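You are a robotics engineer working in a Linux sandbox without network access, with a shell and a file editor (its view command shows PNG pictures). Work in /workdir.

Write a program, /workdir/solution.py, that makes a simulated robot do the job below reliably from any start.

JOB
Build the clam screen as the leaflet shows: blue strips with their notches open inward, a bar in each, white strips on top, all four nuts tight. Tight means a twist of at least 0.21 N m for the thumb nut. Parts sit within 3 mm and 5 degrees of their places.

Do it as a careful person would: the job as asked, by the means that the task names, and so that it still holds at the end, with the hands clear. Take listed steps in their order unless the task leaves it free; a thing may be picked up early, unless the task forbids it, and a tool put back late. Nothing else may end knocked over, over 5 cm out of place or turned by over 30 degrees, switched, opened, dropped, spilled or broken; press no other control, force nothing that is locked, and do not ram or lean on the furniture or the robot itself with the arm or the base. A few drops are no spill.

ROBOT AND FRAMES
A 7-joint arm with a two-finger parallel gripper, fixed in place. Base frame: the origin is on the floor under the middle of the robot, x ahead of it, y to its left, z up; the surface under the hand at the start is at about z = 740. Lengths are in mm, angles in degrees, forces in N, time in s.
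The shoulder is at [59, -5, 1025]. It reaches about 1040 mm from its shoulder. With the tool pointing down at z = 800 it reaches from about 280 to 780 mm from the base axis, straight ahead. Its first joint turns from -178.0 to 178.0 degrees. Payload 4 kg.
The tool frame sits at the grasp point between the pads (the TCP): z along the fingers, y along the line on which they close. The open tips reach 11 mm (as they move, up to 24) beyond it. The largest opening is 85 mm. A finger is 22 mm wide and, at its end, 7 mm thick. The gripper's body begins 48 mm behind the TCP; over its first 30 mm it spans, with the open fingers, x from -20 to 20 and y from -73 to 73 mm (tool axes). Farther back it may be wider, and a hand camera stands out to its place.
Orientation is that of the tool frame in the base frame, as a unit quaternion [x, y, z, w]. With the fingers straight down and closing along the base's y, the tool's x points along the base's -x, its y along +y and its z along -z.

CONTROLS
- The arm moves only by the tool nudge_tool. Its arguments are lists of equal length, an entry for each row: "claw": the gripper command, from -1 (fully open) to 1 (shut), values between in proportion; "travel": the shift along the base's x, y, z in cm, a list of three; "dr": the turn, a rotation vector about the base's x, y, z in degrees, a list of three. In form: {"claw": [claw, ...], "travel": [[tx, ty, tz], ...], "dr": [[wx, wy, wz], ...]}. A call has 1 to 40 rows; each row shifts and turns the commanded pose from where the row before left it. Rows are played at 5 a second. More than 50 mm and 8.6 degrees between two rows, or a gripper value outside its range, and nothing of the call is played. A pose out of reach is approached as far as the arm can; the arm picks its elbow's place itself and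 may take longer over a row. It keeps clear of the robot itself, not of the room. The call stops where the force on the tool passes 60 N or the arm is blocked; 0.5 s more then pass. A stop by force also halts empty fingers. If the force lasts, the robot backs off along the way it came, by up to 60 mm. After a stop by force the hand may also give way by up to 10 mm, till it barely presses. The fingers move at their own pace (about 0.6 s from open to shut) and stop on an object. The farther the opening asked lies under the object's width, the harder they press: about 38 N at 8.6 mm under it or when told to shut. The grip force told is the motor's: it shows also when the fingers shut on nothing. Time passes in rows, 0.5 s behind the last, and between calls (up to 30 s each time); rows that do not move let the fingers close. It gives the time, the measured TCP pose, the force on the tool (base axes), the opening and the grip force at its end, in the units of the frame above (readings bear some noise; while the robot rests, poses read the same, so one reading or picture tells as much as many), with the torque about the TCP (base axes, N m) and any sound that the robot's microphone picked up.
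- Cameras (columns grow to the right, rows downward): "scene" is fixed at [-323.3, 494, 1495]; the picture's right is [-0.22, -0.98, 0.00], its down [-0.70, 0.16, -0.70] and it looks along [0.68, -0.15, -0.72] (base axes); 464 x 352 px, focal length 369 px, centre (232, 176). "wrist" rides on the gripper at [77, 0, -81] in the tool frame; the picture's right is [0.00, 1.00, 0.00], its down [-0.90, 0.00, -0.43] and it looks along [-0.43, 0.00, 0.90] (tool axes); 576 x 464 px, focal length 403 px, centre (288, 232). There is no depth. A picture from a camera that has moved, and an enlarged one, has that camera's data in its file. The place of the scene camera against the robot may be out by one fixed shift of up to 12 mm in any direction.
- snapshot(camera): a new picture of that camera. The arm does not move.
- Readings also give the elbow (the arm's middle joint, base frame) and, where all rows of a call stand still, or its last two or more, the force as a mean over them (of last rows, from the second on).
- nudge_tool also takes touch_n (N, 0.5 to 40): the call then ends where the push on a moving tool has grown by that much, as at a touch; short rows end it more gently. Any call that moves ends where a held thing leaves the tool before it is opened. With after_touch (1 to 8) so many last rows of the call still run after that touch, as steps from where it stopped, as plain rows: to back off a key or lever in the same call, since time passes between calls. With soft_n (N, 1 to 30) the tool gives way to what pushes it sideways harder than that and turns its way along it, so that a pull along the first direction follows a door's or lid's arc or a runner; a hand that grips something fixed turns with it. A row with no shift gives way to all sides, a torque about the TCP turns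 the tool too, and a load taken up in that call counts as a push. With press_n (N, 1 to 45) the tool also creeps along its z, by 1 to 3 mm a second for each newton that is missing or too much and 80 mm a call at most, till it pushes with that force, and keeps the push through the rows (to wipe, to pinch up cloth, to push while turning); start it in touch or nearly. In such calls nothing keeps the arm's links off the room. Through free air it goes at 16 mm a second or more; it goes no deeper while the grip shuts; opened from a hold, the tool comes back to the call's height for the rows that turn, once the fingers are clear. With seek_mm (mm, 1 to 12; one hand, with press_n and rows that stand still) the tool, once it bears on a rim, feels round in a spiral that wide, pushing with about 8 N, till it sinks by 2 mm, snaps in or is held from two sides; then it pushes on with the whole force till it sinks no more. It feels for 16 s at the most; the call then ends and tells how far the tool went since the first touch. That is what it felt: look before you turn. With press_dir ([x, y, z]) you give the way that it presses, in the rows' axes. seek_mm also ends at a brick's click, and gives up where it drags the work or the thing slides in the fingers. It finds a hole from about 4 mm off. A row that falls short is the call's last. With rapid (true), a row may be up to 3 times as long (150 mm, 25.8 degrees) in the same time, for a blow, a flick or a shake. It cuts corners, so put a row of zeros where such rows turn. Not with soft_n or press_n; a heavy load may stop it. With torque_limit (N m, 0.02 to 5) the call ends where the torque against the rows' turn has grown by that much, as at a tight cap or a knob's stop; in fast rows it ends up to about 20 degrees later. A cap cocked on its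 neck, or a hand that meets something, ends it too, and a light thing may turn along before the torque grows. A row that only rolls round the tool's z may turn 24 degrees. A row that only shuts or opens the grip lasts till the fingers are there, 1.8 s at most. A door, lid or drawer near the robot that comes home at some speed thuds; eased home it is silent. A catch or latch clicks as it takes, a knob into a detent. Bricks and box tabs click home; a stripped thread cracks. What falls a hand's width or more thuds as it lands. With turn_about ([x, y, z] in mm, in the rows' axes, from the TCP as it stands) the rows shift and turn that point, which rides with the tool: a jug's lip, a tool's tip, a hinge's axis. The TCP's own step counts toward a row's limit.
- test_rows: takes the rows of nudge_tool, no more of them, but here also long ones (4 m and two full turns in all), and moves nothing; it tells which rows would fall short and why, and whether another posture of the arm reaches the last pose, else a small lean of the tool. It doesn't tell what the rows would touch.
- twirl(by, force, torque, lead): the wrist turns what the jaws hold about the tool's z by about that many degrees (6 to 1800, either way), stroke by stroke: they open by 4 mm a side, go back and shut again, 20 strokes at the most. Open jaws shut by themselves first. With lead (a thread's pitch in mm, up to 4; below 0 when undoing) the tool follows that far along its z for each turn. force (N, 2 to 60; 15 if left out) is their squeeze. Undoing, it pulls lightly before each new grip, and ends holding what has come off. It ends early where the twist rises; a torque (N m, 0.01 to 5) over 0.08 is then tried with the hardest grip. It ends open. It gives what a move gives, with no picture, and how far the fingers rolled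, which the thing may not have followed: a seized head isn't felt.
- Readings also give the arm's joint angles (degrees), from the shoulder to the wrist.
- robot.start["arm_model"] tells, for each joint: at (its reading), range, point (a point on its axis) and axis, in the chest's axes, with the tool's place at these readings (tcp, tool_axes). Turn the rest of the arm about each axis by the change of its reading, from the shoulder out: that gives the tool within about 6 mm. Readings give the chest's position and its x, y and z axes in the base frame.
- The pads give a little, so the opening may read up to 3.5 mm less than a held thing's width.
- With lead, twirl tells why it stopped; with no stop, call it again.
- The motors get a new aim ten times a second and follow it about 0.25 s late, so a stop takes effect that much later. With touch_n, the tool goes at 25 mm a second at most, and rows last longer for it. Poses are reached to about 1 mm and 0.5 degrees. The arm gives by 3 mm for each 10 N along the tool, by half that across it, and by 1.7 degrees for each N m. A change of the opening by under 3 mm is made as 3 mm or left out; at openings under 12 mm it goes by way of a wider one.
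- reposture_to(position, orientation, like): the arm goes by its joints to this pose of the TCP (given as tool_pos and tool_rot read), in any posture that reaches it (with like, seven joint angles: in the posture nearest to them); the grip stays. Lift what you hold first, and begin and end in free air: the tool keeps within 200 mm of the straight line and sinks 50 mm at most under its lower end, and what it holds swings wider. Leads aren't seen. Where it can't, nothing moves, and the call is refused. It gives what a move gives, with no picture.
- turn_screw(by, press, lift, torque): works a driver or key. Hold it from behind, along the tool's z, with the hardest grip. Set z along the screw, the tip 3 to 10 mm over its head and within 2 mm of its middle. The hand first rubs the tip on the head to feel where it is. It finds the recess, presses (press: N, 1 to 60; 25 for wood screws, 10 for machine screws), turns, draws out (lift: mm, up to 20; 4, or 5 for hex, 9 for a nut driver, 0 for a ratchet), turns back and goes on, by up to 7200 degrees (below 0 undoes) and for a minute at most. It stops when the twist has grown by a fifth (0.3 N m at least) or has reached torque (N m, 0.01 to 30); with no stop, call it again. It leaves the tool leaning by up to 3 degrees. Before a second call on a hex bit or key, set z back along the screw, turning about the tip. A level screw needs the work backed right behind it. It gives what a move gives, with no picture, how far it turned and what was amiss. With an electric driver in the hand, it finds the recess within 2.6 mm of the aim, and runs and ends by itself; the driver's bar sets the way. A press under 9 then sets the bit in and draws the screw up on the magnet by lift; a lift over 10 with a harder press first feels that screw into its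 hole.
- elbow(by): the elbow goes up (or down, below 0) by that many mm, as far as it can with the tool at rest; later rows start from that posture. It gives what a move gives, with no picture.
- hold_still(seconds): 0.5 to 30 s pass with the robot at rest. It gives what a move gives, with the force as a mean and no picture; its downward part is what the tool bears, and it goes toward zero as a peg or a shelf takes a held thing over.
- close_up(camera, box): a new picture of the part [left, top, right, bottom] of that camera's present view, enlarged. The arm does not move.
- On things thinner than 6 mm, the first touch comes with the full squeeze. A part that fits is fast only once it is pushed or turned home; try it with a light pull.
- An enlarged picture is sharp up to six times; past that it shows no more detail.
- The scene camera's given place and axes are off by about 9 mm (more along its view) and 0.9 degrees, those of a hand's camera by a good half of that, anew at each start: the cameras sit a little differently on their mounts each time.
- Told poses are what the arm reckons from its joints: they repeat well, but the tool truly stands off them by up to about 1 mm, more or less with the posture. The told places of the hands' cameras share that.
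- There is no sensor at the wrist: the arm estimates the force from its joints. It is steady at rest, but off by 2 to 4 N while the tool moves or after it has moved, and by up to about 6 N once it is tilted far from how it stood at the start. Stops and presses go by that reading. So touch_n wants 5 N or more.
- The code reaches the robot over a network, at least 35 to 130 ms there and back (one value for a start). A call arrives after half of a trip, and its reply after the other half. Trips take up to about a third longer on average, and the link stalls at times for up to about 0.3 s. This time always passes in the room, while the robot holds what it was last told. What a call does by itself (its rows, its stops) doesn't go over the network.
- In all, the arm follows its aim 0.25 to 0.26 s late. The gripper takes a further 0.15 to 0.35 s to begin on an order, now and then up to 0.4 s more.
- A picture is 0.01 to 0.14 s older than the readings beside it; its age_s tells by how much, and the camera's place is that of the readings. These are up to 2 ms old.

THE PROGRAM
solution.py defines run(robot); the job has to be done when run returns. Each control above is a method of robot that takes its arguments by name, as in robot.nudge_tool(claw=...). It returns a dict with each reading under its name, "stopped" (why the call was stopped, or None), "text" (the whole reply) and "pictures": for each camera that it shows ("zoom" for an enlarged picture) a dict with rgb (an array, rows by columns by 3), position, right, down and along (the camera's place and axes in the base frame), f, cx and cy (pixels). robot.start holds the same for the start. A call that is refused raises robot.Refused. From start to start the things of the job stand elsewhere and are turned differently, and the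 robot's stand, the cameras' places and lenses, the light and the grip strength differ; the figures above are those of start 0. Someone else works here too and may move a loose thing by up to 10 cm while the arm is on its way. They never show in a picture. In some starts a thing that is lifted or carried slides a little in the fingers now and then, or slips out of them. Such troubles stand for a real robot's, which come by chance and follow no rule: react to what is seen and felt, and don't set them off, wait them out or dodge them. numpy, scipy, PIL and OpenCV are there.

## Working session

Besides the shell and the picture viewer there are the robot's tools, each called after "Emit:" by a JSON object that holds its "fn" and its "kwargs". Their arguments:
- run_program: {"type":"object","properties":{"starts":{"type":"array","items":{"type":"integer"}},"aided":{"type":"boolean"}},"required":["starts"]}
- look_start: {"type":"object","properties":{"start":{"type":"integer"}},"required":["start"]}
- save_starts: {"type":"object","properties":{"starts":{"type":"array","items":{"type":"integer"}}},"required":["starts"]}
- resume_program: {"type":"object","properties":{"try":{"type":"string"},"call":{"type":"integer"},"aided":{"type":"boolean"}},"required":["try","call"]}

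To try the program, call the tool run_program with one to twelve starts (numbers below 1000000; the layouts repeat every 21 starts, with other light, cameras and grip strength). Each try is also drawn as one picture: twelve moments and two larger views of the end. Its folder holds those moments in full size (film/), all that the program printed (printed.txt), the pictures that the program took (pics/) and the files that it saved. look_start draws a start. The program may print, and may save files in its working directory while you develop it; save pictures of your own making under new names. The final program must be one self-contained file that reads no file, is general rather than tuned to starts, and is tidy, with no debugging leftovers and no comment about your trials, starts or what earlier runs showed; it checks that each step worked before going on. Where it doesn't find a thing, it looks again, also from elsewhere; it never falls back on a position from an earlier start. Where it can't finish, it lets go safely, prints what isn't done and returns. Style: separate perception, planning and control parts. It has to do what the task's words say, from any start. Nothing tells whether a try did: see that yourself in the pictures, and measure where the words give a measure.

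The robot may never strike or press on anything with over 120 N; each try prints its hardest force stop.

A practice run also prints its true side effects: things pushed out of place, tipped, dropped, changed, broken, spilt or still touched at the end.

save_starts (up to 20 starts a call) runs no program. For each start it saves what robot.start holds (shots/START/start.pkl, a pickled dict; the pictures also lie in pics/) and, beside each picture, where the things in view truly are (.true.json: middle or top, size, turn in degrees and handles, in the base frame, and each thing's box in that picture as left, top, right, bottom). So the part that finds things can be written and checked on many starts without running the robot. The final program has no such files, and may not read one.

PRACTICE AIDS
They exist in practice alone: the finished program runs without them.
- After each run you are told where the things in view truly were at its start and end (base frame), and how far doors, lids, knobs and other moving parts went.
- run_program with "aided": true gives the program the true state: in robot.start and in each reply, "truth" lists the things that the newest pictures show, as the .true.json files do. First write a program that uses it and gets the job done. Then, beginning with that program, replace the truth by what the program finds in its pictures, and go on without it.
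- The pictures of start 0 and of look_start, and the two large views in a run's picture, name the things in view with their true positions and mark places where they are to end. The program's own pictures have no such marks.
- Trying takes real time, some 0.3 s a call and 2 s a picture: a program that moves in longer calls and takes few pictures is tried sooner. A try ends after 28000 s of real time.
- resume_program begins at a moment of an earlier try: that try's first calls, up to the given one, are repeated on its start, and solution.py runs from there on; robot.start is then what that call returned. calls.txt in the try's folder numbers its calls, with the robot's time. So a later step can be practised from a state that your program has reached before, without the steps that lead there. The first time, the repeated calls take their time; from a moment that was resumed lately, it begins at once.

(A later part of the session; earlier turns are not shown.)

```bash
cd /workdir && ls && wc -l src/*.py dev/*.py && cat mk.sh && cat src/00_head.py src/10_view.py
```

```text
__pycache__
dev
mk.sh
pics
runs
shots
solution.py
src
start0
   164 src/00_head.py
   261 src/10_view.py
   317 src/20_gauge.py
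   368 src/30_plan.py
   101 src/40_arm.py
   301 src/50_build.py
    68 dev/base.py
     5 dev/dump.py
     6 dev/ed.py
    20 dev/geo.py
    50 dev/geo2.py
    42 dev/geo3.py
    57 dev/geo4.py
    54 dev/lib.py
    14 dev/mk_layouts.py
    10 dev/mont.py
    12 dev/plot_layouts.py
    11 dev/rep.py
    21 dev/t_chart.py
    32 dev/t_g1.py
    27 dev/t_plan.py
    89 dev/tail.py
  2030 total
#!/bin/bash
# mk.sh [final | extra files...]
cd /workdir
if [ "$1" = final ]; then cat src/*.py > solution.py; else cat src/*.py dev/tail.py "$@" > solution.py; fi
python3 -m py_compile solution.py && wc -l solution.py
"""Builds the clam screen: blue strips, eight bars, white strips, four thumb nuts.

The parts are dimensions, geometry, perception (Chart, Gauge, Eye), planning
(Planner), control (Arm) and the job itself (Builder). Lengths are in mm and
angles in degrees. A part's own x runs along it, its z points up, and its
origin is the middle of its underside.
"""
import contextlib
import copy
import itertools
from dataclasses import dataclass
from functools import cached_property

import cv2
import numpy as np
from scipy.spatial import ConvexHull
from scipy.spatial.transform import Rotation

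# ---------------------------------------------------------------- dimensions

TABLE = 740.0

FRAME_HALF = (166.0, 100.0)
RAIL_INNER, RAIL_TOP = 70.0, 20.0
PLATE_INNER, PLATE_TOP = 162.0, 34.0
STUD_X, STUD_Y, STUD_TOP = 143.0, 85.0, 57.5

SIZE = {
    "blue": (316.0, 22.0, 15.2),
    "white": (316.0, 22.0, 10.0),
    "bar": (183.0, 10.0, 10.0),
    "nut": (28.0, 28.0, 17.0),
}
COUNT = {"blue": 2, "bar": 8, "white": 2, "nut": 4}
SEAT = {"blue": 20.0, "bar": 25.0, "white": 35.2, "nut": 45.2}
STRIP_HOLE, NUT_HOLE = 3.65, 3.2
TOOTH_TOP, TEETH_END = 13.0, 122.0
NOTCHES = (np.arange(8) - 3.5) * 31.0
RACK_LIFT, RACK_RAIL = 5.0, 56.0
NUT_ENTRY, THREAD = 6.0, 1.0
LEAFLET_HALF, LEAFLET_DEPTH, LEAFLET_TOP = 215.0, 157.0, 267.0

FULL_OPENING = 85.0
UP = np.array([0.0, 0.0, 1.0])


class Trouble(Exception):
    """A step did not work out; looking again and retrying may mend it."""


# ------------------------------------------------------------------ geometry

def wrap(angle, period=360.0):
    return (angle + period / 2) % period - period / 2


def unit(heading):
    a = np.radians(heading)
    return np.stack([np.cos(a), np.sin(a), np.zeros_like(a)], -1)


def bearing(vector):
    return float(np.degrees(np.arctan2(vector[1], vector[0])))


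def span(a, b):
    """Level distance between two points."""
    return float(np.hypot(a[0] - b[0], a[1] - b[1]))


def euler(axes, *angles):
    return Rotation.from_euler(axes, angles if len(angles) > 1 else angles[0],
                               degrees=True).as_matrix()


def lattice(xs, ys, zs):
    """All points with these coordinates, as rows."""
    axes = np.meshgrid(xs, ys, zs, indexing="ij")
    return np.stack(axes, -1).reshape(-1, 3).astype(float)


class Pose:
    """A rigid placement; calling it maps its own points to the outer frame."""

    def __init__(self, p=(0, 0, 0), R=np.eye(3)):
        self.p = np.array(p, float)
        self.R = np.array(R, float)

    @staticmethod
    def level(x=0.0, y=0.0, z=0.0, heading=0.0):
        return Pose((x, y, z), euler("z", heading))

    @staticmethod
    def step(six):
        """From a shift and a rotation vector."""
        return Pose(six[:3], Rotation.from_rotvec(six[3:], degrees=True).as_matrix())

    def __call__(self, points):
        return np.asarray(points, float) @ self.R.T + self.p

    def __matmul__(self, other):
        return Pose(self(other.p), self.R @ other.R)

    @property
    def inverse(self):
        return Pose(-self.p @ self.R, self.R.T)

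    @property
    def heading(self):
        return bearing(self.R[:, 0])

    def moved(self, shift):
        return Pose(self.p + shift, self.R)

    def at_height(self, z):
        return Pose((self.p[0], self.p[1], z), self.R)

    def turn_to(self, other):
        return Rotation.from_matrix(other.R @ self.R.T).as_rotvec(degrees=True)

    def toward(self, other, share):
        turn = Rotation.from_rotvec(share * self.turn_to(other), degrees=True)
        return Pose(self.p + share * (other.p - self.p), turn.as_matrix() @ self.R)


@dataclass(eq=False)
class Part:
    """A loose, held or fitted part; wall is the closed side of a blue strip in its own y."""
    kind: str
    pose: Pose
    wall: int = 0
    score: float = 1.0

    def at(self, pose):
        return Part(self.kind, pose, self.wall, self.score)

    def within(self, outer):
        return self.at(outer @ self.pose)

    def turned(self, angle):
        """The same part, described with its x pointing another way."""
        wall = self.wall if angle == 0 else -self.wall
        return Part(self.kind, self.pose @ Pose.level(heading=angle), wall, self.score)

    def outline(self, margin=0.0, count=9):
        """Points along the four long edges of its box."""
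        length, width, height = SIZE[self.kind]
        return self.pose(lattice(np.linspace(-1, 1, count) * (length / 2 + margin),
                                 (-width / 2 - margin, width / 2 + margin), (0, height + margin)))


FINGERS_DOWN = np.diag([1.0, -1.0, -1.0])


def hand_pose(p, heading, pitch=0.0, roll=0.0):
    """The tool pointing down, camera toward heading; pitch swings the fingers that way."""
    return Pose(p, euler("ZXY", heading, roll, -pitch) @ FINGERS_DOWN)


def hand_angles(pose):
    heading, roll, pitch = Rotation.from_matrix(pose.R @ FINGERS_DOWN).as_euler("ZXY", degrees=True)
    return heading, -pitch, roll


# ---------------------------------------------------------------- perception

def fingertip(opening):
    """How far the fingers reach beyond the TCP."""
    return float(np.interp(opening, (0, 30, 55, FULL_OPENING), (23, 22, 18, 10)))


def ramp(value, low, high):
    return np.clip((value - low) / (high - low), 0, 1)


def told_pose(picture):
    axes = np.c_[picture["right"], picture["down"], picture["along"]]
    return Pose(picture["position"], Rotation.from_matrix(axes).as_matrix())


class View:
    """A wrist picture, the hand's pose when it was taken, and what hides the table in it."""

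    def __init__(self, picture, eye, reading, opening):
        self.rgb = picture["rgb"].astype(np.float32)
        self.focal = picture["f"]
        self.middle = np.array([picture["cx"], picture["cy"]]) - 0.5
        self.eye, self.told, self.reading = eye, told_pose(picture), reading
        self.clear = np.zeros(self.rgb.shape[:2], np.uint8)
        self.clear[3:-3, 3:-3] = 1
        self._hide_fingers(opening)

    @property
    def tool(self):
        return self.told.moved(-self.eye.offset) @ self.eye.nominal.inverse

    @property
    def camera(self):
        return self.tool @ self.eye.mount

    def project(self, points, camera=None):
        local = (camera or self.camera).inverse(points)
        return self.middle + self.focal * local[..., :2] / np.maximum(local[..., 2:], 5.0)

    def cast(self, pixels, z):
        """Where the rays of these pixels meet the level z, at most 1.2 m from the camera."""
        flat = (np.asarray(pixels, float) - self.middle) / self.focal
        camera = self.camera
        rays = np.concatenate([flat, np.ones_like(flat[..., :1])], -1) @ camera.R.T
        return camera.p + rays * np.minimum((camera.p[2] - z) / np.maximum(-rays[..., 2:], 1e-3), 1200)

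    def without(self, parts):
        """The same view with these parts blanked out."""
        view = copy.copy(self)
        view.clear = self.clear.copy()
        for part in parts:
            outline = part.outline(1.0)
            for k in range(0, len(outline) - 4, 4):
                view._hide(outline[k:k + 8])
        return view

    def shows(self, points):
        return bool(self.read(self.clear, self.project(points))[1].all())

    def _hide(self, points):
        if self.camera.inverse(points)[:, 2].min() > 10:
            hull = cv2.convexHull(self.project(points).round().astype(np.int32))
            cv2.fillConvexPoly(self.clear, hull, 0)

    def _hide_fingers(self, opening):
        slack, tip, inner = 2.0, fingertip(opening), opening / 2
        for side in (-1, 1):
            joints = ((11, inner + 8, tip), (11, inner + 22, tip - 22), (20, inner + 45, tip - 62))
            self._hide(self.tool(np.vstack([
                lattice((-x - slack, x + slack), (side * (inner - slack), side * (y + slack)), z + slack)
                for x, y, z in joints])))

    def read(self, image, pixels):
        """Values of an image at pixels, and whether these show the scene."""
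        pixels = np.asarray(pixels, np.float32)
        grid = pixels if pixels.ndim == 3 else pixels.reshape(1, -1, 2)
        values = cv2.remap(image, grid, None, cv2.INTER_LINEAR, borderMode=cv2.BORDER_REPLICATE)
        seen = cv2.remap(self.clear, grid, None, cv2.INTER_NEAREST) > 0
        shape = pixels.shape[:-1]
        return values.reshape(shape + image.shape[2:]), seen.reshape(shape)

    @cached_property
    def table_colour(self):
        pixels = self.rgb[::4, ::4].reshape(-1, 3)
        green = pixels[:, 1] > 1.15 * np.maximum(pixels[:, 0], pixels[:, 2]) + 4
        if green.mean() > 0.03:
            self.eye.table_colour = np.percentile(pixels[green], 60, axis=0)
        return self.eye.table_colour

    @cached_property
    def tones(self):
        """Contrast images, about 1 on the named colour and 0 on its usual background."""
        red, green, blue = cv2.split(cv2.GaussianBlur(self.rgb, (0, 0), 0.7))
        table = self.table_colour
        greenness = (green - (red + blue) / 2) / (table[1] - (table[0] + table[2]) / 2)
        light = (red + green + blue + 30) / (table.sum() + 30)
        blueness = (blue - (red + green) / 2) / (0.8 * table[1])
        return {
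            "steel": -greenness,
            "blue": blueness,
            "white": (red - table[0]) / (0.8 * table[1]),
            "grey": ramp(greenness / light, 0.8, 0.15) * ramp(blueness / light, 0.65, 0.3),
            "light": light,
        }

    @cached_property
    def classes(self):
        """How far each pixel belongs to each of CLASSES."""
        tones = self.tones
        light, grey = tones["light"], tones["grey"]
        return cv2.merge([ramp(-tones["steel"] / light, 0.15, 0.8), ramp(tones["blue"] / light, 0.3, 0.65),
                          grey, grey * ramp(light, 1.05, 1.35), grey * ramp(light, 0.95, 0.7)])


CLASSES = ("green", "blue", "grey", "white", "dark")


@dataclass
class Template:
    """How a thing looks from above: patches (colour mix, x0, x1, y0, y1) on a level."""
    level: float
    period: float
    cell: float
    patches: list
    enough: float = 0.7


def mirrored(mix, *boxes):
    """Patches and their mirror images in both axes."""
    images = {(*sorted((sx * x0, sx * x1)), *sorted((sy * y0, sy * y1)))
              for x0, x1, y0, y1 in boxes for sx in (-1, 1) for sy in (-1, 1)}
    return [(mix, *box) for box in sorted(images)]


def ground(*others):
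    """The table, or less surely these other colours."""
    return {"green": 1.0, **dict.fromkeys(others, 0.6)}


def strip_template(kind, level, *others):
    return Template(level, 180, 3, mirrored({kind: 1.0}, (0, 135, -9, 9), (135, 156, -9, 9))
                    + mirrored(ground(*others), (0, 150, 14, 21), (161, 171, -9, 9)))


GREY, SOLID, DARK = {"grey": 1.0}, {"grey": 1.0, "blue": 1.0}, {"dark": 1.0}
TEMPLATES = {
    "blue": strip_template("blue", 10, "grey"),
    "white": strip_template("white", 8, "blue", "dark"),
    "bar": Template(12, 180, 2, mirrored(GREY, (0, 45, -3, 3), (72, 90, -3, 3))
                    + mirrored(ground("blue"), (70, 92, 5, 13), (93, 103, -4, 4))),
    "nut": Template(12, 0, 2, mirrored(DARK, (0, 10, 0, 10))
                    + mirrored(ground("blue", "white"), (16, 23, -6, 6), (-6, 6, 16, 23), (11, 18, 11, 18))),
    "frame": Template(20, 180, 4, mirrored(SOLID, (0, 120, 73, 97), (120, 140, 73, 97), (140, 160, 73, 97))
                      + mirrored(ground(), (0, 144, 48, 64), (120, 144, -48, 48))
                      + mirrored(ground("white"), (0, 150, 104, 116))
                      + mirrored(ground("white", "blue"), (172, 184, -96, 96))),
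    "leaflet": Template(0, 360, 6, [({"white": 1.0}, 2, 14, y, y + 105) for y in range(-210, 210, 105)]
                        + [(GREY, 14, 80, -200, 200), (ground("dark"), -12, -2, -200, 200),
                           (ground(), -6, 8, 220, 240), (ground(), -6, 8, -240, -220)]),
}


def likeness(fits):
    """One score from the fits of all patches; the worst of them counts extra."""
    return 0.6 * np.mean(fits, 0) + 0.4 * np.min(fits, 0)


def same_place(kind, a, b):
    x, y, _ = np.abs(b.inverse(a.p))
    return (x < SIZE[kind][0] / 2 + 8 and y < SIZE[kind][1] / 2 + 10) if kind in SIZE else x + y < 200


class Chart:
    """Finds things in a view by laying templates over it, seen from above."""

    UNSEEN = 0.45

    def __init__(self, view):
        self.view = view

    def colours(self, points):
        """The colour classes at these places, and whether they are in sight."""
        return self.view.read(self.view.classes, self.view.project(points))

    def _fits(self, points, mixes):
        classes, seen = self.colours(points)
        weights = np.array([[mix.get(name, 0.0) for name in CLASSES] for mix in mixes], np.float32)
        return np.where(seen[..., None], np.minimum(classes @ weights.T, 1), np.float32(self.UNSEEN))

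    def find(self, kind, near=None, within=150.0, lift=0.0):
        """(score, pose) of each thing of this kind, best first; lift is its height off the table."""
        template = TEMPLATES[kind]
        z = TABLE + template.level + lift
        if near is None:
            rows, columns = self.view.clear.shape
            outline = self.view.cast(lattice((0, columns), (0, rows), 0)[:, :2], z)
            near = outline.mean(0)
            within = min(600.0, max(span(corner, near) for corner in outline) * 0.8)
        found = []
        for pose in self._peaks(template, near, within, z):
            if all(not same_place(kind, pose, other) for _, other in found):
                score, pose = self.polish(kind, pose.at_height(TABLE + lift))
                if score > template.enough and all(not same_place(kind, pose, other) for _, other in found):
                    found.append((score, pose))
        return sorted(found, key=lambda item: -item[0])

    def share(self, name, points):
        """How much of these places has the named colour."""
        classes, seen = self.colours(points)
        return float(classes[seen, CLASSES.index(name)].mean()) if seen.any() else 0.0

    def _peaks(self, template, middle, within, z):
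        mixes = [patch[0] for patch in template.patches]
        distinct = [mix for k, mix in enumerate(mixes) if mix not in mixes[:k]]
        boxes = np.rint(np.array([patch[1:] for patch in template.patches]) / template.cell).astype(int)
        rim, half = np.abs(boxes).max() + 1, int(within / template.cell)
        steps = np.arange(-half - rim, half + rim + 1) * template.cell
        size, count = len(steps), 2 * half + 1
        chart = self._fits(lattice(middle[0] + steps, middle[1] + steps, z).reshape(size, size, 3), distinct)
        layers = [np.ascontiguousarray(chart[..., k]) for k in range(len(distinct))]
        peaks = []
        for heading in np.arange(0, max(template.period, 1), 3.0):
            turn = cv2.getRotationMatrix2D(((size - 1) / 2,) * 2, -heading, 1.0)
            sums = [cv2.integral(cv2.warpAffine(layer, turn, (size, size)), sdepth=cv2.CV_32F) for layer in layers]
            fits = []
            for mix, (x0, x1, y0, y1) in zip(mixes, boxes + rim):
                s = sums[distinct.index(mix)]
                strips = s[x1:x1 + count] - s[x0:x0 + count]
                fits.append((strips[:, y1:y1 + count] - strips[:, y0:y0 + count]) / np.float32((x1 - x0) * (y1 - y0)))
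            score = likeness(fits)
            best = (score > template.enough - 0.08) & (score >= cv2.dilate(score, np.ones((9, 9), np.uint8)))
            axes = Pose.level(middle[0], middle[1], z, heading)
            for i, j in np.argwhere(best):
                peaks.append((score[i, j], axes @ Pose(np.r_[(np.array([i, j]) - half - 0.5) * template.cell, 0])))
        return [pose for _, pose in sorted(peaks, key=lambda peak: -peak[0])[:80]]

    def polish(self, kind, pose):
        """The best fit of the template close to this pose, and its score."""
        template = TEMPLATES[kind]
        samples = [lattice(np.linspace(x0, x1, int(min((x1 - x0) / 1.5, 16)) + 2),
                           np.linspace(y0, y1, int(min((y1 - y0) / 1.5, 16)) + 2), template.level)
                   for _, x0, x1, y0, y1 in template.patches]
        owner = np.repeat(np.arange(len(samples)), [len(s) for s in samples])
        points, mixes = np.vstack(samples), [patch[0] for patch in template.patches]

        def fits(at):
            values = self._fits(at(points), mixes)[np.arange(len(owner)), owner]
            return np.bincount(owner, values) / np.bincount(owner)

        moves = [(1, 0, 0), (0, 1, 0), (0, 0, 0.5)][:3 if template.period else 2]
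        best = fits(pose).mean()
        for scale in (2.0, 2.0, 1.0, 1.0, 0.5, 0.25):
            for (x, y, turn), way in itertools.product(moves, (scale, -scale)):
                trial = pose @ Pose.level(x * way, y * way, 0, turn * way)
                value = fits(trial).mean()
                if value > best:
                    best, pose = value, trial
        return float(likeness(fits(pose))), pose
```

```bash
cd /workdir && cat src/20_gauge.py
```

```text
def straight_edge(start, end, outward, count):
    """Model points of an edge, as rows of (place, outward normal, direction)."""
    along = np.subtract(end, start) / np.linalg.norm(np.subtract(end, start))
    return np.array([(point, outward, along) for point in np.linspace(start, end, count)], float)


def hole_edge(middle, radius):
    spokes = unit(np.arange(0.0, 360.0, 15.0))
    return np.stack([middle + radius * spokes, -spokes, np.cross(UP, spokes)], 1)


FRAME_EDGES = np.concatenate(
    [straight_edge((-156, side * y, RAIL_TOP - 0.7), (156, side * y, RAIL_TOP - 0.7), (0, side * out, 0), 79)
     for side in (-1, 1) for y, out in ((RAIL_INNER, -1), (FRAME_HALF[1], 1))]
    + [straight_edge((side * x, -reach, PLATE_TOP - 0.5), (side * x, reach, PLATE_TOP - 0.5), (side * out, 0, 0), 40)
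       for side in (-1, 1) for x, out, reach in ((PLATE_INNER, -1, 60), (FRAME_HALF[0], 1, 96))])


class Trace:
    """Where model edges really lie in a view: the steepest drop of a tone outward of each point."""

    def __init__(self, view, tone, pose, edges, reach, least=0.1):
        spots = view.project(pose(edges[:, 0]))
        along = view.project(pose(edges[:, 0] + edges[:, 2])) - spots
        across = np.c_[-along[:, 1], along[:, 0]] / (np.linalg.norm(along, axis=1)[:, None] + 1e-9)
        outward = view.project(pose(edges[:, 0] + edges[:, 1])) - spots
        across *= np.sign((outward * across).sum(1))[:, None]
        steps = np.arange(-reach - 1.25, reach + 1.3, 0.25)
        profile, seen = view.read(tone, spots[:, None] + across[:, None] * steps[:, None])
        drop = (profile[:, :-8] - profile[:, 8:]) * (seen[:, :-8] & seen[:, 8:])
        rows, peak = np.arange(len(edges)), drop[:, 1:-1].argmax(1) + 1
        before, at, after = (drop[rows, peak + k] for k in (-1, 0, 1))
        offset = steps[4:-4][peak] + 0.125 * (before - after) / np.minimum(before - 2 * at + after, -1e-6)
        self.in_sight = seen[:, np.abs(steps) <= 2].all(1)
        self.found = self.in_sight & (at > least) & (at >= before) & (at >= after)
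        self.view, self.points, self.across = view, edges[self.found, 0], across[self.found]
        self.pixels = (spots + across * offset[:, None])[self.found]

    def misses(self, pose, camera=None):
        return ((self.view.project(pose(self.points), camera) - self.pixels) * self.across).sum(1)

    def agreeing(self, pose, tolerance=1.2):
        """For each model point, whether an edge was found where this pose has it."""
        agree = self.found.copy()
        agree[self.found] = np.abs(self.misses(pose)) < tolerance
        return agree


def robust_fit(misses, spread, start, scale):
    """The parameters that best explain pixel misses; spread is how far each is expected to stray."""
    spread, x = np.array(spread, float), np.array(start, float)
    for _ in range(3):
        miss = misses(x)
        slopes = np.array([(misses(x + step) - miss) / 1e-3 for step in np.diag(spread * 1e-3)]).T
        change = np.zeros(len(x))
        for _ in range(4):
            weighted = slopes.T / (scale ** 2 + (miss + slopes @ change) ** 2)
            change = -np.linalg.solve(weighted @ slopes + np.eye(len(x)), weighted @ miss + x / spread)
        x += change * spread
    return x


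def fit_edges(view, tone, guess, edges, spread, reaches, least=0.1):
    """The pose near guess at which the edges fit the view, and the last trace."""
    x = np.zeros(6)
    for reach in reaches:
        trace = Trace(view, tone, guess @ Pose.step(x), edges, reach, least)
        x = robust_fit(lambda six: trace.misses(guess @ Pose.step(six)), spread, x, max(0.5, reach / 4))
    return guess @ Pose.step(x), trace


class Gauge:
    """Measures things whose place is roughly known, to a fraction of a millimetre."""

    FIXED = 1e-3

    def __init__(self, view):
        self.view = view

    def frame(self, guess, covers, doubt=1.5):
        """The frame's pose from the edges that the covering parts leave in sight."""
        view = self.view.without(covers)
        reach = doubt * 3 * view.focal / (view.camera.p[2] - TABLE - RAIL_TOP)
        spread = (doubt, doubt, self.FIXED, self.FIXED, self.FIXED, doubt / 5)
        pose, trace = fit_edges(view, view.tones["steel"], guess, FRAME_EDGES, spread, (reach + 2, reach / 2 + 2, 2))
        agreeing = trace.agreeing(pose).sum()
        if agreeing < max(10, 0.45 * trace.in_sight.sum()):
            raise Trouble("the frame is not where it was")
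        return Pose.level(*pose.p[:2], TABLE, pose.heading)

    def part(self, part, held):
        """The pose of a part that lies level, or that is held and may have slid or tipped."""
        measure = {"blue": self._strip, "white": self._strip, "bar": self._bar, "nut": self._nut}[part.kind]
        return measure(part, held)

    def _plan_view(self, image, pose, xs, ys, z):
        points = pose(lattice(xs, ys, z)).reshape(len(xs), len(ys), 3)
        return self.view.read(image, self.view.project(points))

    def _hole(self, tone, pose, middle, radius, reach):
        """The pose shifted so that middle lies on the darkest round hole nearby, and its contrast."""
        cell, rim = 0.25, radius + 2.5
        xs, ys = (np.arange(-r - rim, r + rim + 0.01, cell) for r in reach)
        values, seen = self._plan_view(tone, pose, middle[0] + xs, middle[1] + ys, middle[2])
        if not seen.any():
            return pose, 0.0
        around = np.arange(-rim, rim + 0.01, cell)
        distance = np.hypot(around[:, None], around) - radius
        inside, outside = (distance > -1.6) & (distance < 0), (distance > 0) & (distance < 1.6)
        kernel = (outside / outside.sum() - inside / inside.sum()).astype(np.float32)
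        whole = cv2.filter2D(seen.astype(np.float32), -1, np.abs(kernel) / 2, borderType=cv2.BORDER_CONSTANT)
        contrast = cv2.filter2D(values, -1, kernel) * (whole > 0.97)
        i, j = np.unravel_index(contrast.argmax(), contrast.shape)
        return pose @ Pose((xs[i], ys[j], 0)), float(contrast[i, j])

    def _strip(self, part, held):
        length, width, height = SIZE[part.kind]
        tone, hole = self.view.tones[part.kind], np.array([STUD_X, 0, height])
        face, seen = self._plan_view(tone, part.pose, np.arange(100.0, 156), np.arange(-8.0, 9), height)
        top = np.percentile(face[seen], 75) if seen.any() else 0
        if top < 0.3:
            raise Trouble(f"no {part.kind} strip where it should be")
        pose, contrast = self._hole(ramp(tone / top, 0.55, 0.95).astype(np.float32), part.pose, hole, STRIP_HOLE, (25, 6))
        if contrast < 0.3:
            raise Trouble(f"the {part.kind} strip's hole is not in sight")
        edges = np.concatenate([hole_edge(hole, STRIP_HOLE), self._strip_side(part, -1), self._strip_side(part, 1)])
        spread = (3, 3, 6, 0.3, 4, 2) if held else (3, 3, 0.5, self.FIXED, self.FIXED, 3)
        pose, trace = fit_edges(self.view, tone / top, pose, edges[edges[:, 0, 0] > 0], spread, (10, 5, 2, 2))
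        if trace.agreeing(pose).sum() < max(30, 0.45 * trace.in_sight.sum()):
            raise Trouble(f"the {part.kind} strip's edges don't fit")
        return pose

    @staticmethod
    def _strip_side(part, side):
        """The level stretches of a strip's upper edge on one side."""
        length, width, height = SIZE[part.kind]
        end, y = length / 2 - 2, side * width / 2
        runs = [(-end, end, height)]
        if part.kind == "blue":
            runs = [(-end, -TEETH_END - 3, height), (TEETH_END + 3, end, height)]
            runs += ([(4 - TEETH_END, TEETH_END - 4, TOOTH_TOP)] if side == part.wall
                     else [(x + 9, x + 22, TOOTH_TOP) for x in NOTCHES[:-1]])
        return np.concatenate([straight_edge((x0, y, z), (x1, y, z), (0, side, 0), int((x1 - x0) / 2)) for x0, x1, z in runs])

    def _bar_sides(self, pose, start):
        """The outline of a bar's bright middle as the camera sees it."""
        length, _, height = SIZE["bar"]
        _, y, z = pose.inverse(self.view.camera.p) - height / 2 * UP
        return np.concatenate([
            straight_edge((start, *(4.2 * out + (0, height / 2))), (length / 2 - 4, *(4.2 * out + (0, height / 2))), (0, *out), 40)
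            for out in np.array([(z, -y), (-z, y)]) / np.hypot(y, z)])

    def lift(self, part):
        """How far the higher end of a strip or bar stands off this pose, in a slanted view."""
        length = SIZE[part.kind][0]
        if part.kind == "bar":
            tone, edges = self.view.tones["grey"], self._bar_sides(part.pose, 4 - length / 2)
        else:
            far_side = -np.sign(part.pose.inverse(self.view.camera.p)[1])
            tone, edges = self.view.tones[part.kind], self._strip_side(part, far_side)
        spread = (self.FIXED, 0.4, 8, self.FIXED, 4, 0.1)
        pose, trace = fit_edges(self.view, tone, part.pose, edges, spread, (7, 4, 2))
        if trace.agreeing(pose, 1.5).sum() < max(20, 0.5 * trace.in_sight.sum()):
            return np.inf
        ends = lattice((-length / 2, length / 2), 0, 0)
        return float(np.abs(pose(ends) - part.pose(ends))[:, 2].max())

    def _bar(self, part, held):
        grey, (length, _, height) = self.view.tones["grey"], SIZE["bar"]
        shoulder, cell = length / 2 - 1, 0.5
        xs, ys = np.arange(shoulder - 50, shoulder + 30, cell), np.arange(-15, 15.1, cell)
        values, seen = self._plan_view(grey, part.pose, xs, ys, height - 2)
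        across = np.convolve(values[:60].mean(0), np.r_[-np.ones(8), np.ones(17), -np.ones(8)], "valid")
        middle = across.argmax() + 16
        beyond = np.convolve((values[:, middle - 4:middle + 5].mean(1) < 0.5) & seen[:, middle], np.ones(4), "valid") == 4
        if not beyond.any() or beyond.argmax() < 30:
            raise Trouble("no bar end where it should be")
        pose = part.pose @ Pose((xs[beyond.argmax()] - length / 2, ys[middle], 0))
        sides = [self._bar_sides(pose, -30)]
        ends = [straight_edge((shoulder, side * 2.8, 8.8), (shoulder, side * 3.4, 8.8), (1, 0, 0), 4) for side in (-1, 1)]
        spread = (3, 3, self.FIXED, self.FIXED, self.FIXED, 1 if held else 3)
        pose, trace = fit_edges(self.view, grey, pose, np.concatenate(ends + sides), spread, (7, 4, 3))
        agree = trace.agreeing(pose, 2.5)
        if agree[:8].sum() < 3 or agree.sum() < 0.4 * trace.in_sight.sum():
            raise Trouble("the bar's edges don't fit")
        return pose

    def _nut(self, part, held):
        light, hole = np.minimum(self.view.tones["light"], 0.8), np.array([0, 0, SIZE["nut"][2]])
        face, seen = self._plan_view(light, part.pose, np.arange(-9.0, 10), np.arange(-9.0, 10), hole[2])
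        tone = np.minimum(light / np.median(face), 1.15).astype(np.float32)
        pose, contrast = self._hole(tone, part.pose, hole, NUT_HOLE, (8, 3 if held else 8))
        if contrast < 0.12:
            raise Trouble("no nut where it should be")
        spread = (2, 2) + (self.FIXED,) * 4
        return fit_edges(self.view, tone, pose, hole_edge(hole, NUT_HOLE), spread, (3, 2), 0.05)[0]

    def wall_side(self, pose):
        """The side of a blue strip, +1 or -1 in its own y, on which the notches are closed."""
        xs = np.arange(-TEETH_END + 4, TEETH_END - 4, 1.0)
        roughness = []
        for side in (-1, 1):
            light, seen = self._plan_view(self.view.tones["light"], pose, xs, side * np.array([8.0, 8.5, 9.0]), TOOTH_TOP)
            waves = [np.exp(2j * np.pi * k * xs / (NOTCHES[1] - NOTCHES[0])) for k in (1, 2, 3)]
            weight = seen.all(1)
            if weight.sum() < 90:
                raise Trouble("too little of the blue strip is in sight")
            swing = (light.mean(1) - light[weight].mean()) * weight
            roughness.append(np.linalg.norm([swing @ wave for wave in waves]) / weight.sum())
        if max(roughness) < 1.5 * min(roughness):
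            raise Trouble("can't tell which way the notches open")
        return 1 if roughness[1] < roughness[0] else -1


class Eye:
    """The wrist camera; learns how it really sits on the hand."""

    def __init__(self, robot, arm):
        self.robot, self.arm = robot, arm
        self.offset = np.zeros(3)
        self.table_colour = np.array([95.0, 150.0, 100.0])
        self.nominal = self.mount = arm.pose.inverse @ told_pose(robot.start["pictures"]["wrist"])

    def look(self):
        picture = self.robot.snapshot(camera="wrist")["pictures"]["wrist"]
        return View(picture, self, self.arm.pose, self.arm.width)

    def tie_to_arm(self, views):
        """Splits the gap between told camera places and arm readings into mount and fixed offset."""
        rows = np.vstack([np.c_[v.reading.R, np.eye(3)] for v in views] + [np.eye(6)[3:] * [[0.1], [0.1], [1.0]]])
        gaps = np.concatenate([v.told.p - v.reading.p for v in views] + [np.zeros(3)])
        place, self.offset = np.linalg.lstsq(rows, gaps, rcond=None)[0].reshape(2, 3)
        turn = Rotation.from_matrix([v.reading.R.T @ v.told.R for v in views]).mean().as_matrix()
        self.nominal, self.mount = Pose(place, turn), Pose(place, turn) @ self.nominal.inverse @ self.mount

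    def calibrate(self, views, frame, reaches):
        """Fits the camera's mount and the bare frame's pose to these views; returns the latter."""
        x = np.r_[(self.nominal.inverse @ self.mount).p,
                  Rotation.from_matrix(self.nominal.R.T @ self.mount.R).as_rotvec(degrees=True), 0, 0, 0]

        def unpack(values):
            return self.nominal @ Pose.step(values[:6]), frame @ Pose.level(*values[6:8], 0, values[8])

        def misses(values):
            mount, pose = unpack(values)
            return np.concatenate([trace.misses(pose, tool @ mount) for trace, tool in zip(traces, tools)])

        tools, pose = [view.tool for view in views], frame
        for reach in reaches:
            pixels = [max(2.0, reach * view.focal / (view.camera.p[2] - TABLE)) for view in views]
            traces = [Trace(view, view.tones["steel"], pose, FRAME_EDGES[::2], r) for view, r in zip(views, pixels)]
            x = robust_fit(misses, (8, 8, 8, 0.5, 0.5, 0.5, 20, 20, 5), x, max(0.5, max(pixels) / 4))
            self.mount, pose = unpack(x)
        if any(trace.agreeing(pose).sum() < 0.5 * trace.in_sight.sum() for trace in traces):
            raise Trouble("the frame looks different from view to view")
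        return pose


class Scene:
    """What is known of the things on the table; fitted parts are kept in the frame's axes."""

    def __init__(self):
        self.frame = self.leaflet = self.table = None
        self.loose, self.fitted = [], []

    @property
    def covers(self):
        return [part.within(self.frame) for part in self.fitted]

    def of_kind(self, kind):
        return [part for part in self.loose if part.kind == kind]

    def inset(self, points):
        """How far inside the table's edge these points lie."""
        return -(np.asarray(points)[..., :2] @ self.table[:, :2].T + self.table[:, 2]).max(-1)

    def note_fixtures(self, views):
        """Finds the frame, the leaflet and the table's edge; returns whether all were seen."""
        found = [[item for view in views for item in Chart(view).find(kind)] for kind in ("frame", "leaflet")]
        if all(found):
            self.frame, self.leaflet = (max(items, key=lambda item: item[0])[1] for items in found)
            self._note_table(views)
        return all(found)

    def _note_table(self, views):
        grid = lattice(np.arange(-500, 1400, 10), np.arange(-1000, 1400, 10), TABLE)
        green = np.zeros(len(grid), bool)
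        for view in views:
            classes, seen = Chart(view).colours(grid.reshape(190, -1, 3))
            solid = cv2.erode((seen & (classes[..., 0] > 0.9)).astype(np.uint8), np.ones((2, 2), np.uint8))
            green |= solid.ravel() > 0
        _, labels = cv2.connectedComponents(green.reshape(190, -1).astype(np.uint8))
        largest = np.bincount(labels.ravel())[1:].argmax() + 1
        self.table = ConvexHull(grid[labels.ravel() == largest, :2]).equations

    def note_parts(self, view, kinds=tuple(SIZE)):
        """Renews the loose parts from a view; returns those that it shows whole."""
        view = view.without(self.covers)
        chart, whole = Chart(view), []
        for kind in kinds:
            self.loose = [part for part in self.loose if part.kind != kind or not view.shows(part.outline(4))]
            for score, pose in chart.find(kind):
                twins = [part for part in self.of_kind(kind) if same_place(kind, part.pose, pose)]
                part = Part(kind, pose, 0, score)
                if kind == "bar" and chart.share("grey", pose(lattice((-RACK_RAIL, RACK_RAIL), (-11, 11), 10))) > 0.6:
                    part.pose = pose.moved(RACK_LIFT * UP)
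                shown = view.shows(part.outline(4))
                if self._plausible(pose.p) and (shown or all(score > twin.score for twin in twins)):
                    self.loose = [other for other in self.loose if other not in twins] + [part]
                    whole += [part] * shown
        return whole

    def _plausible(self, point):
        x, y, _ = self.leaflet.inverse(point)
        return self.inset(point) > -15 and (x < 0 or abs(y) > LEAFLET_HALF + 0.2 * x)
```

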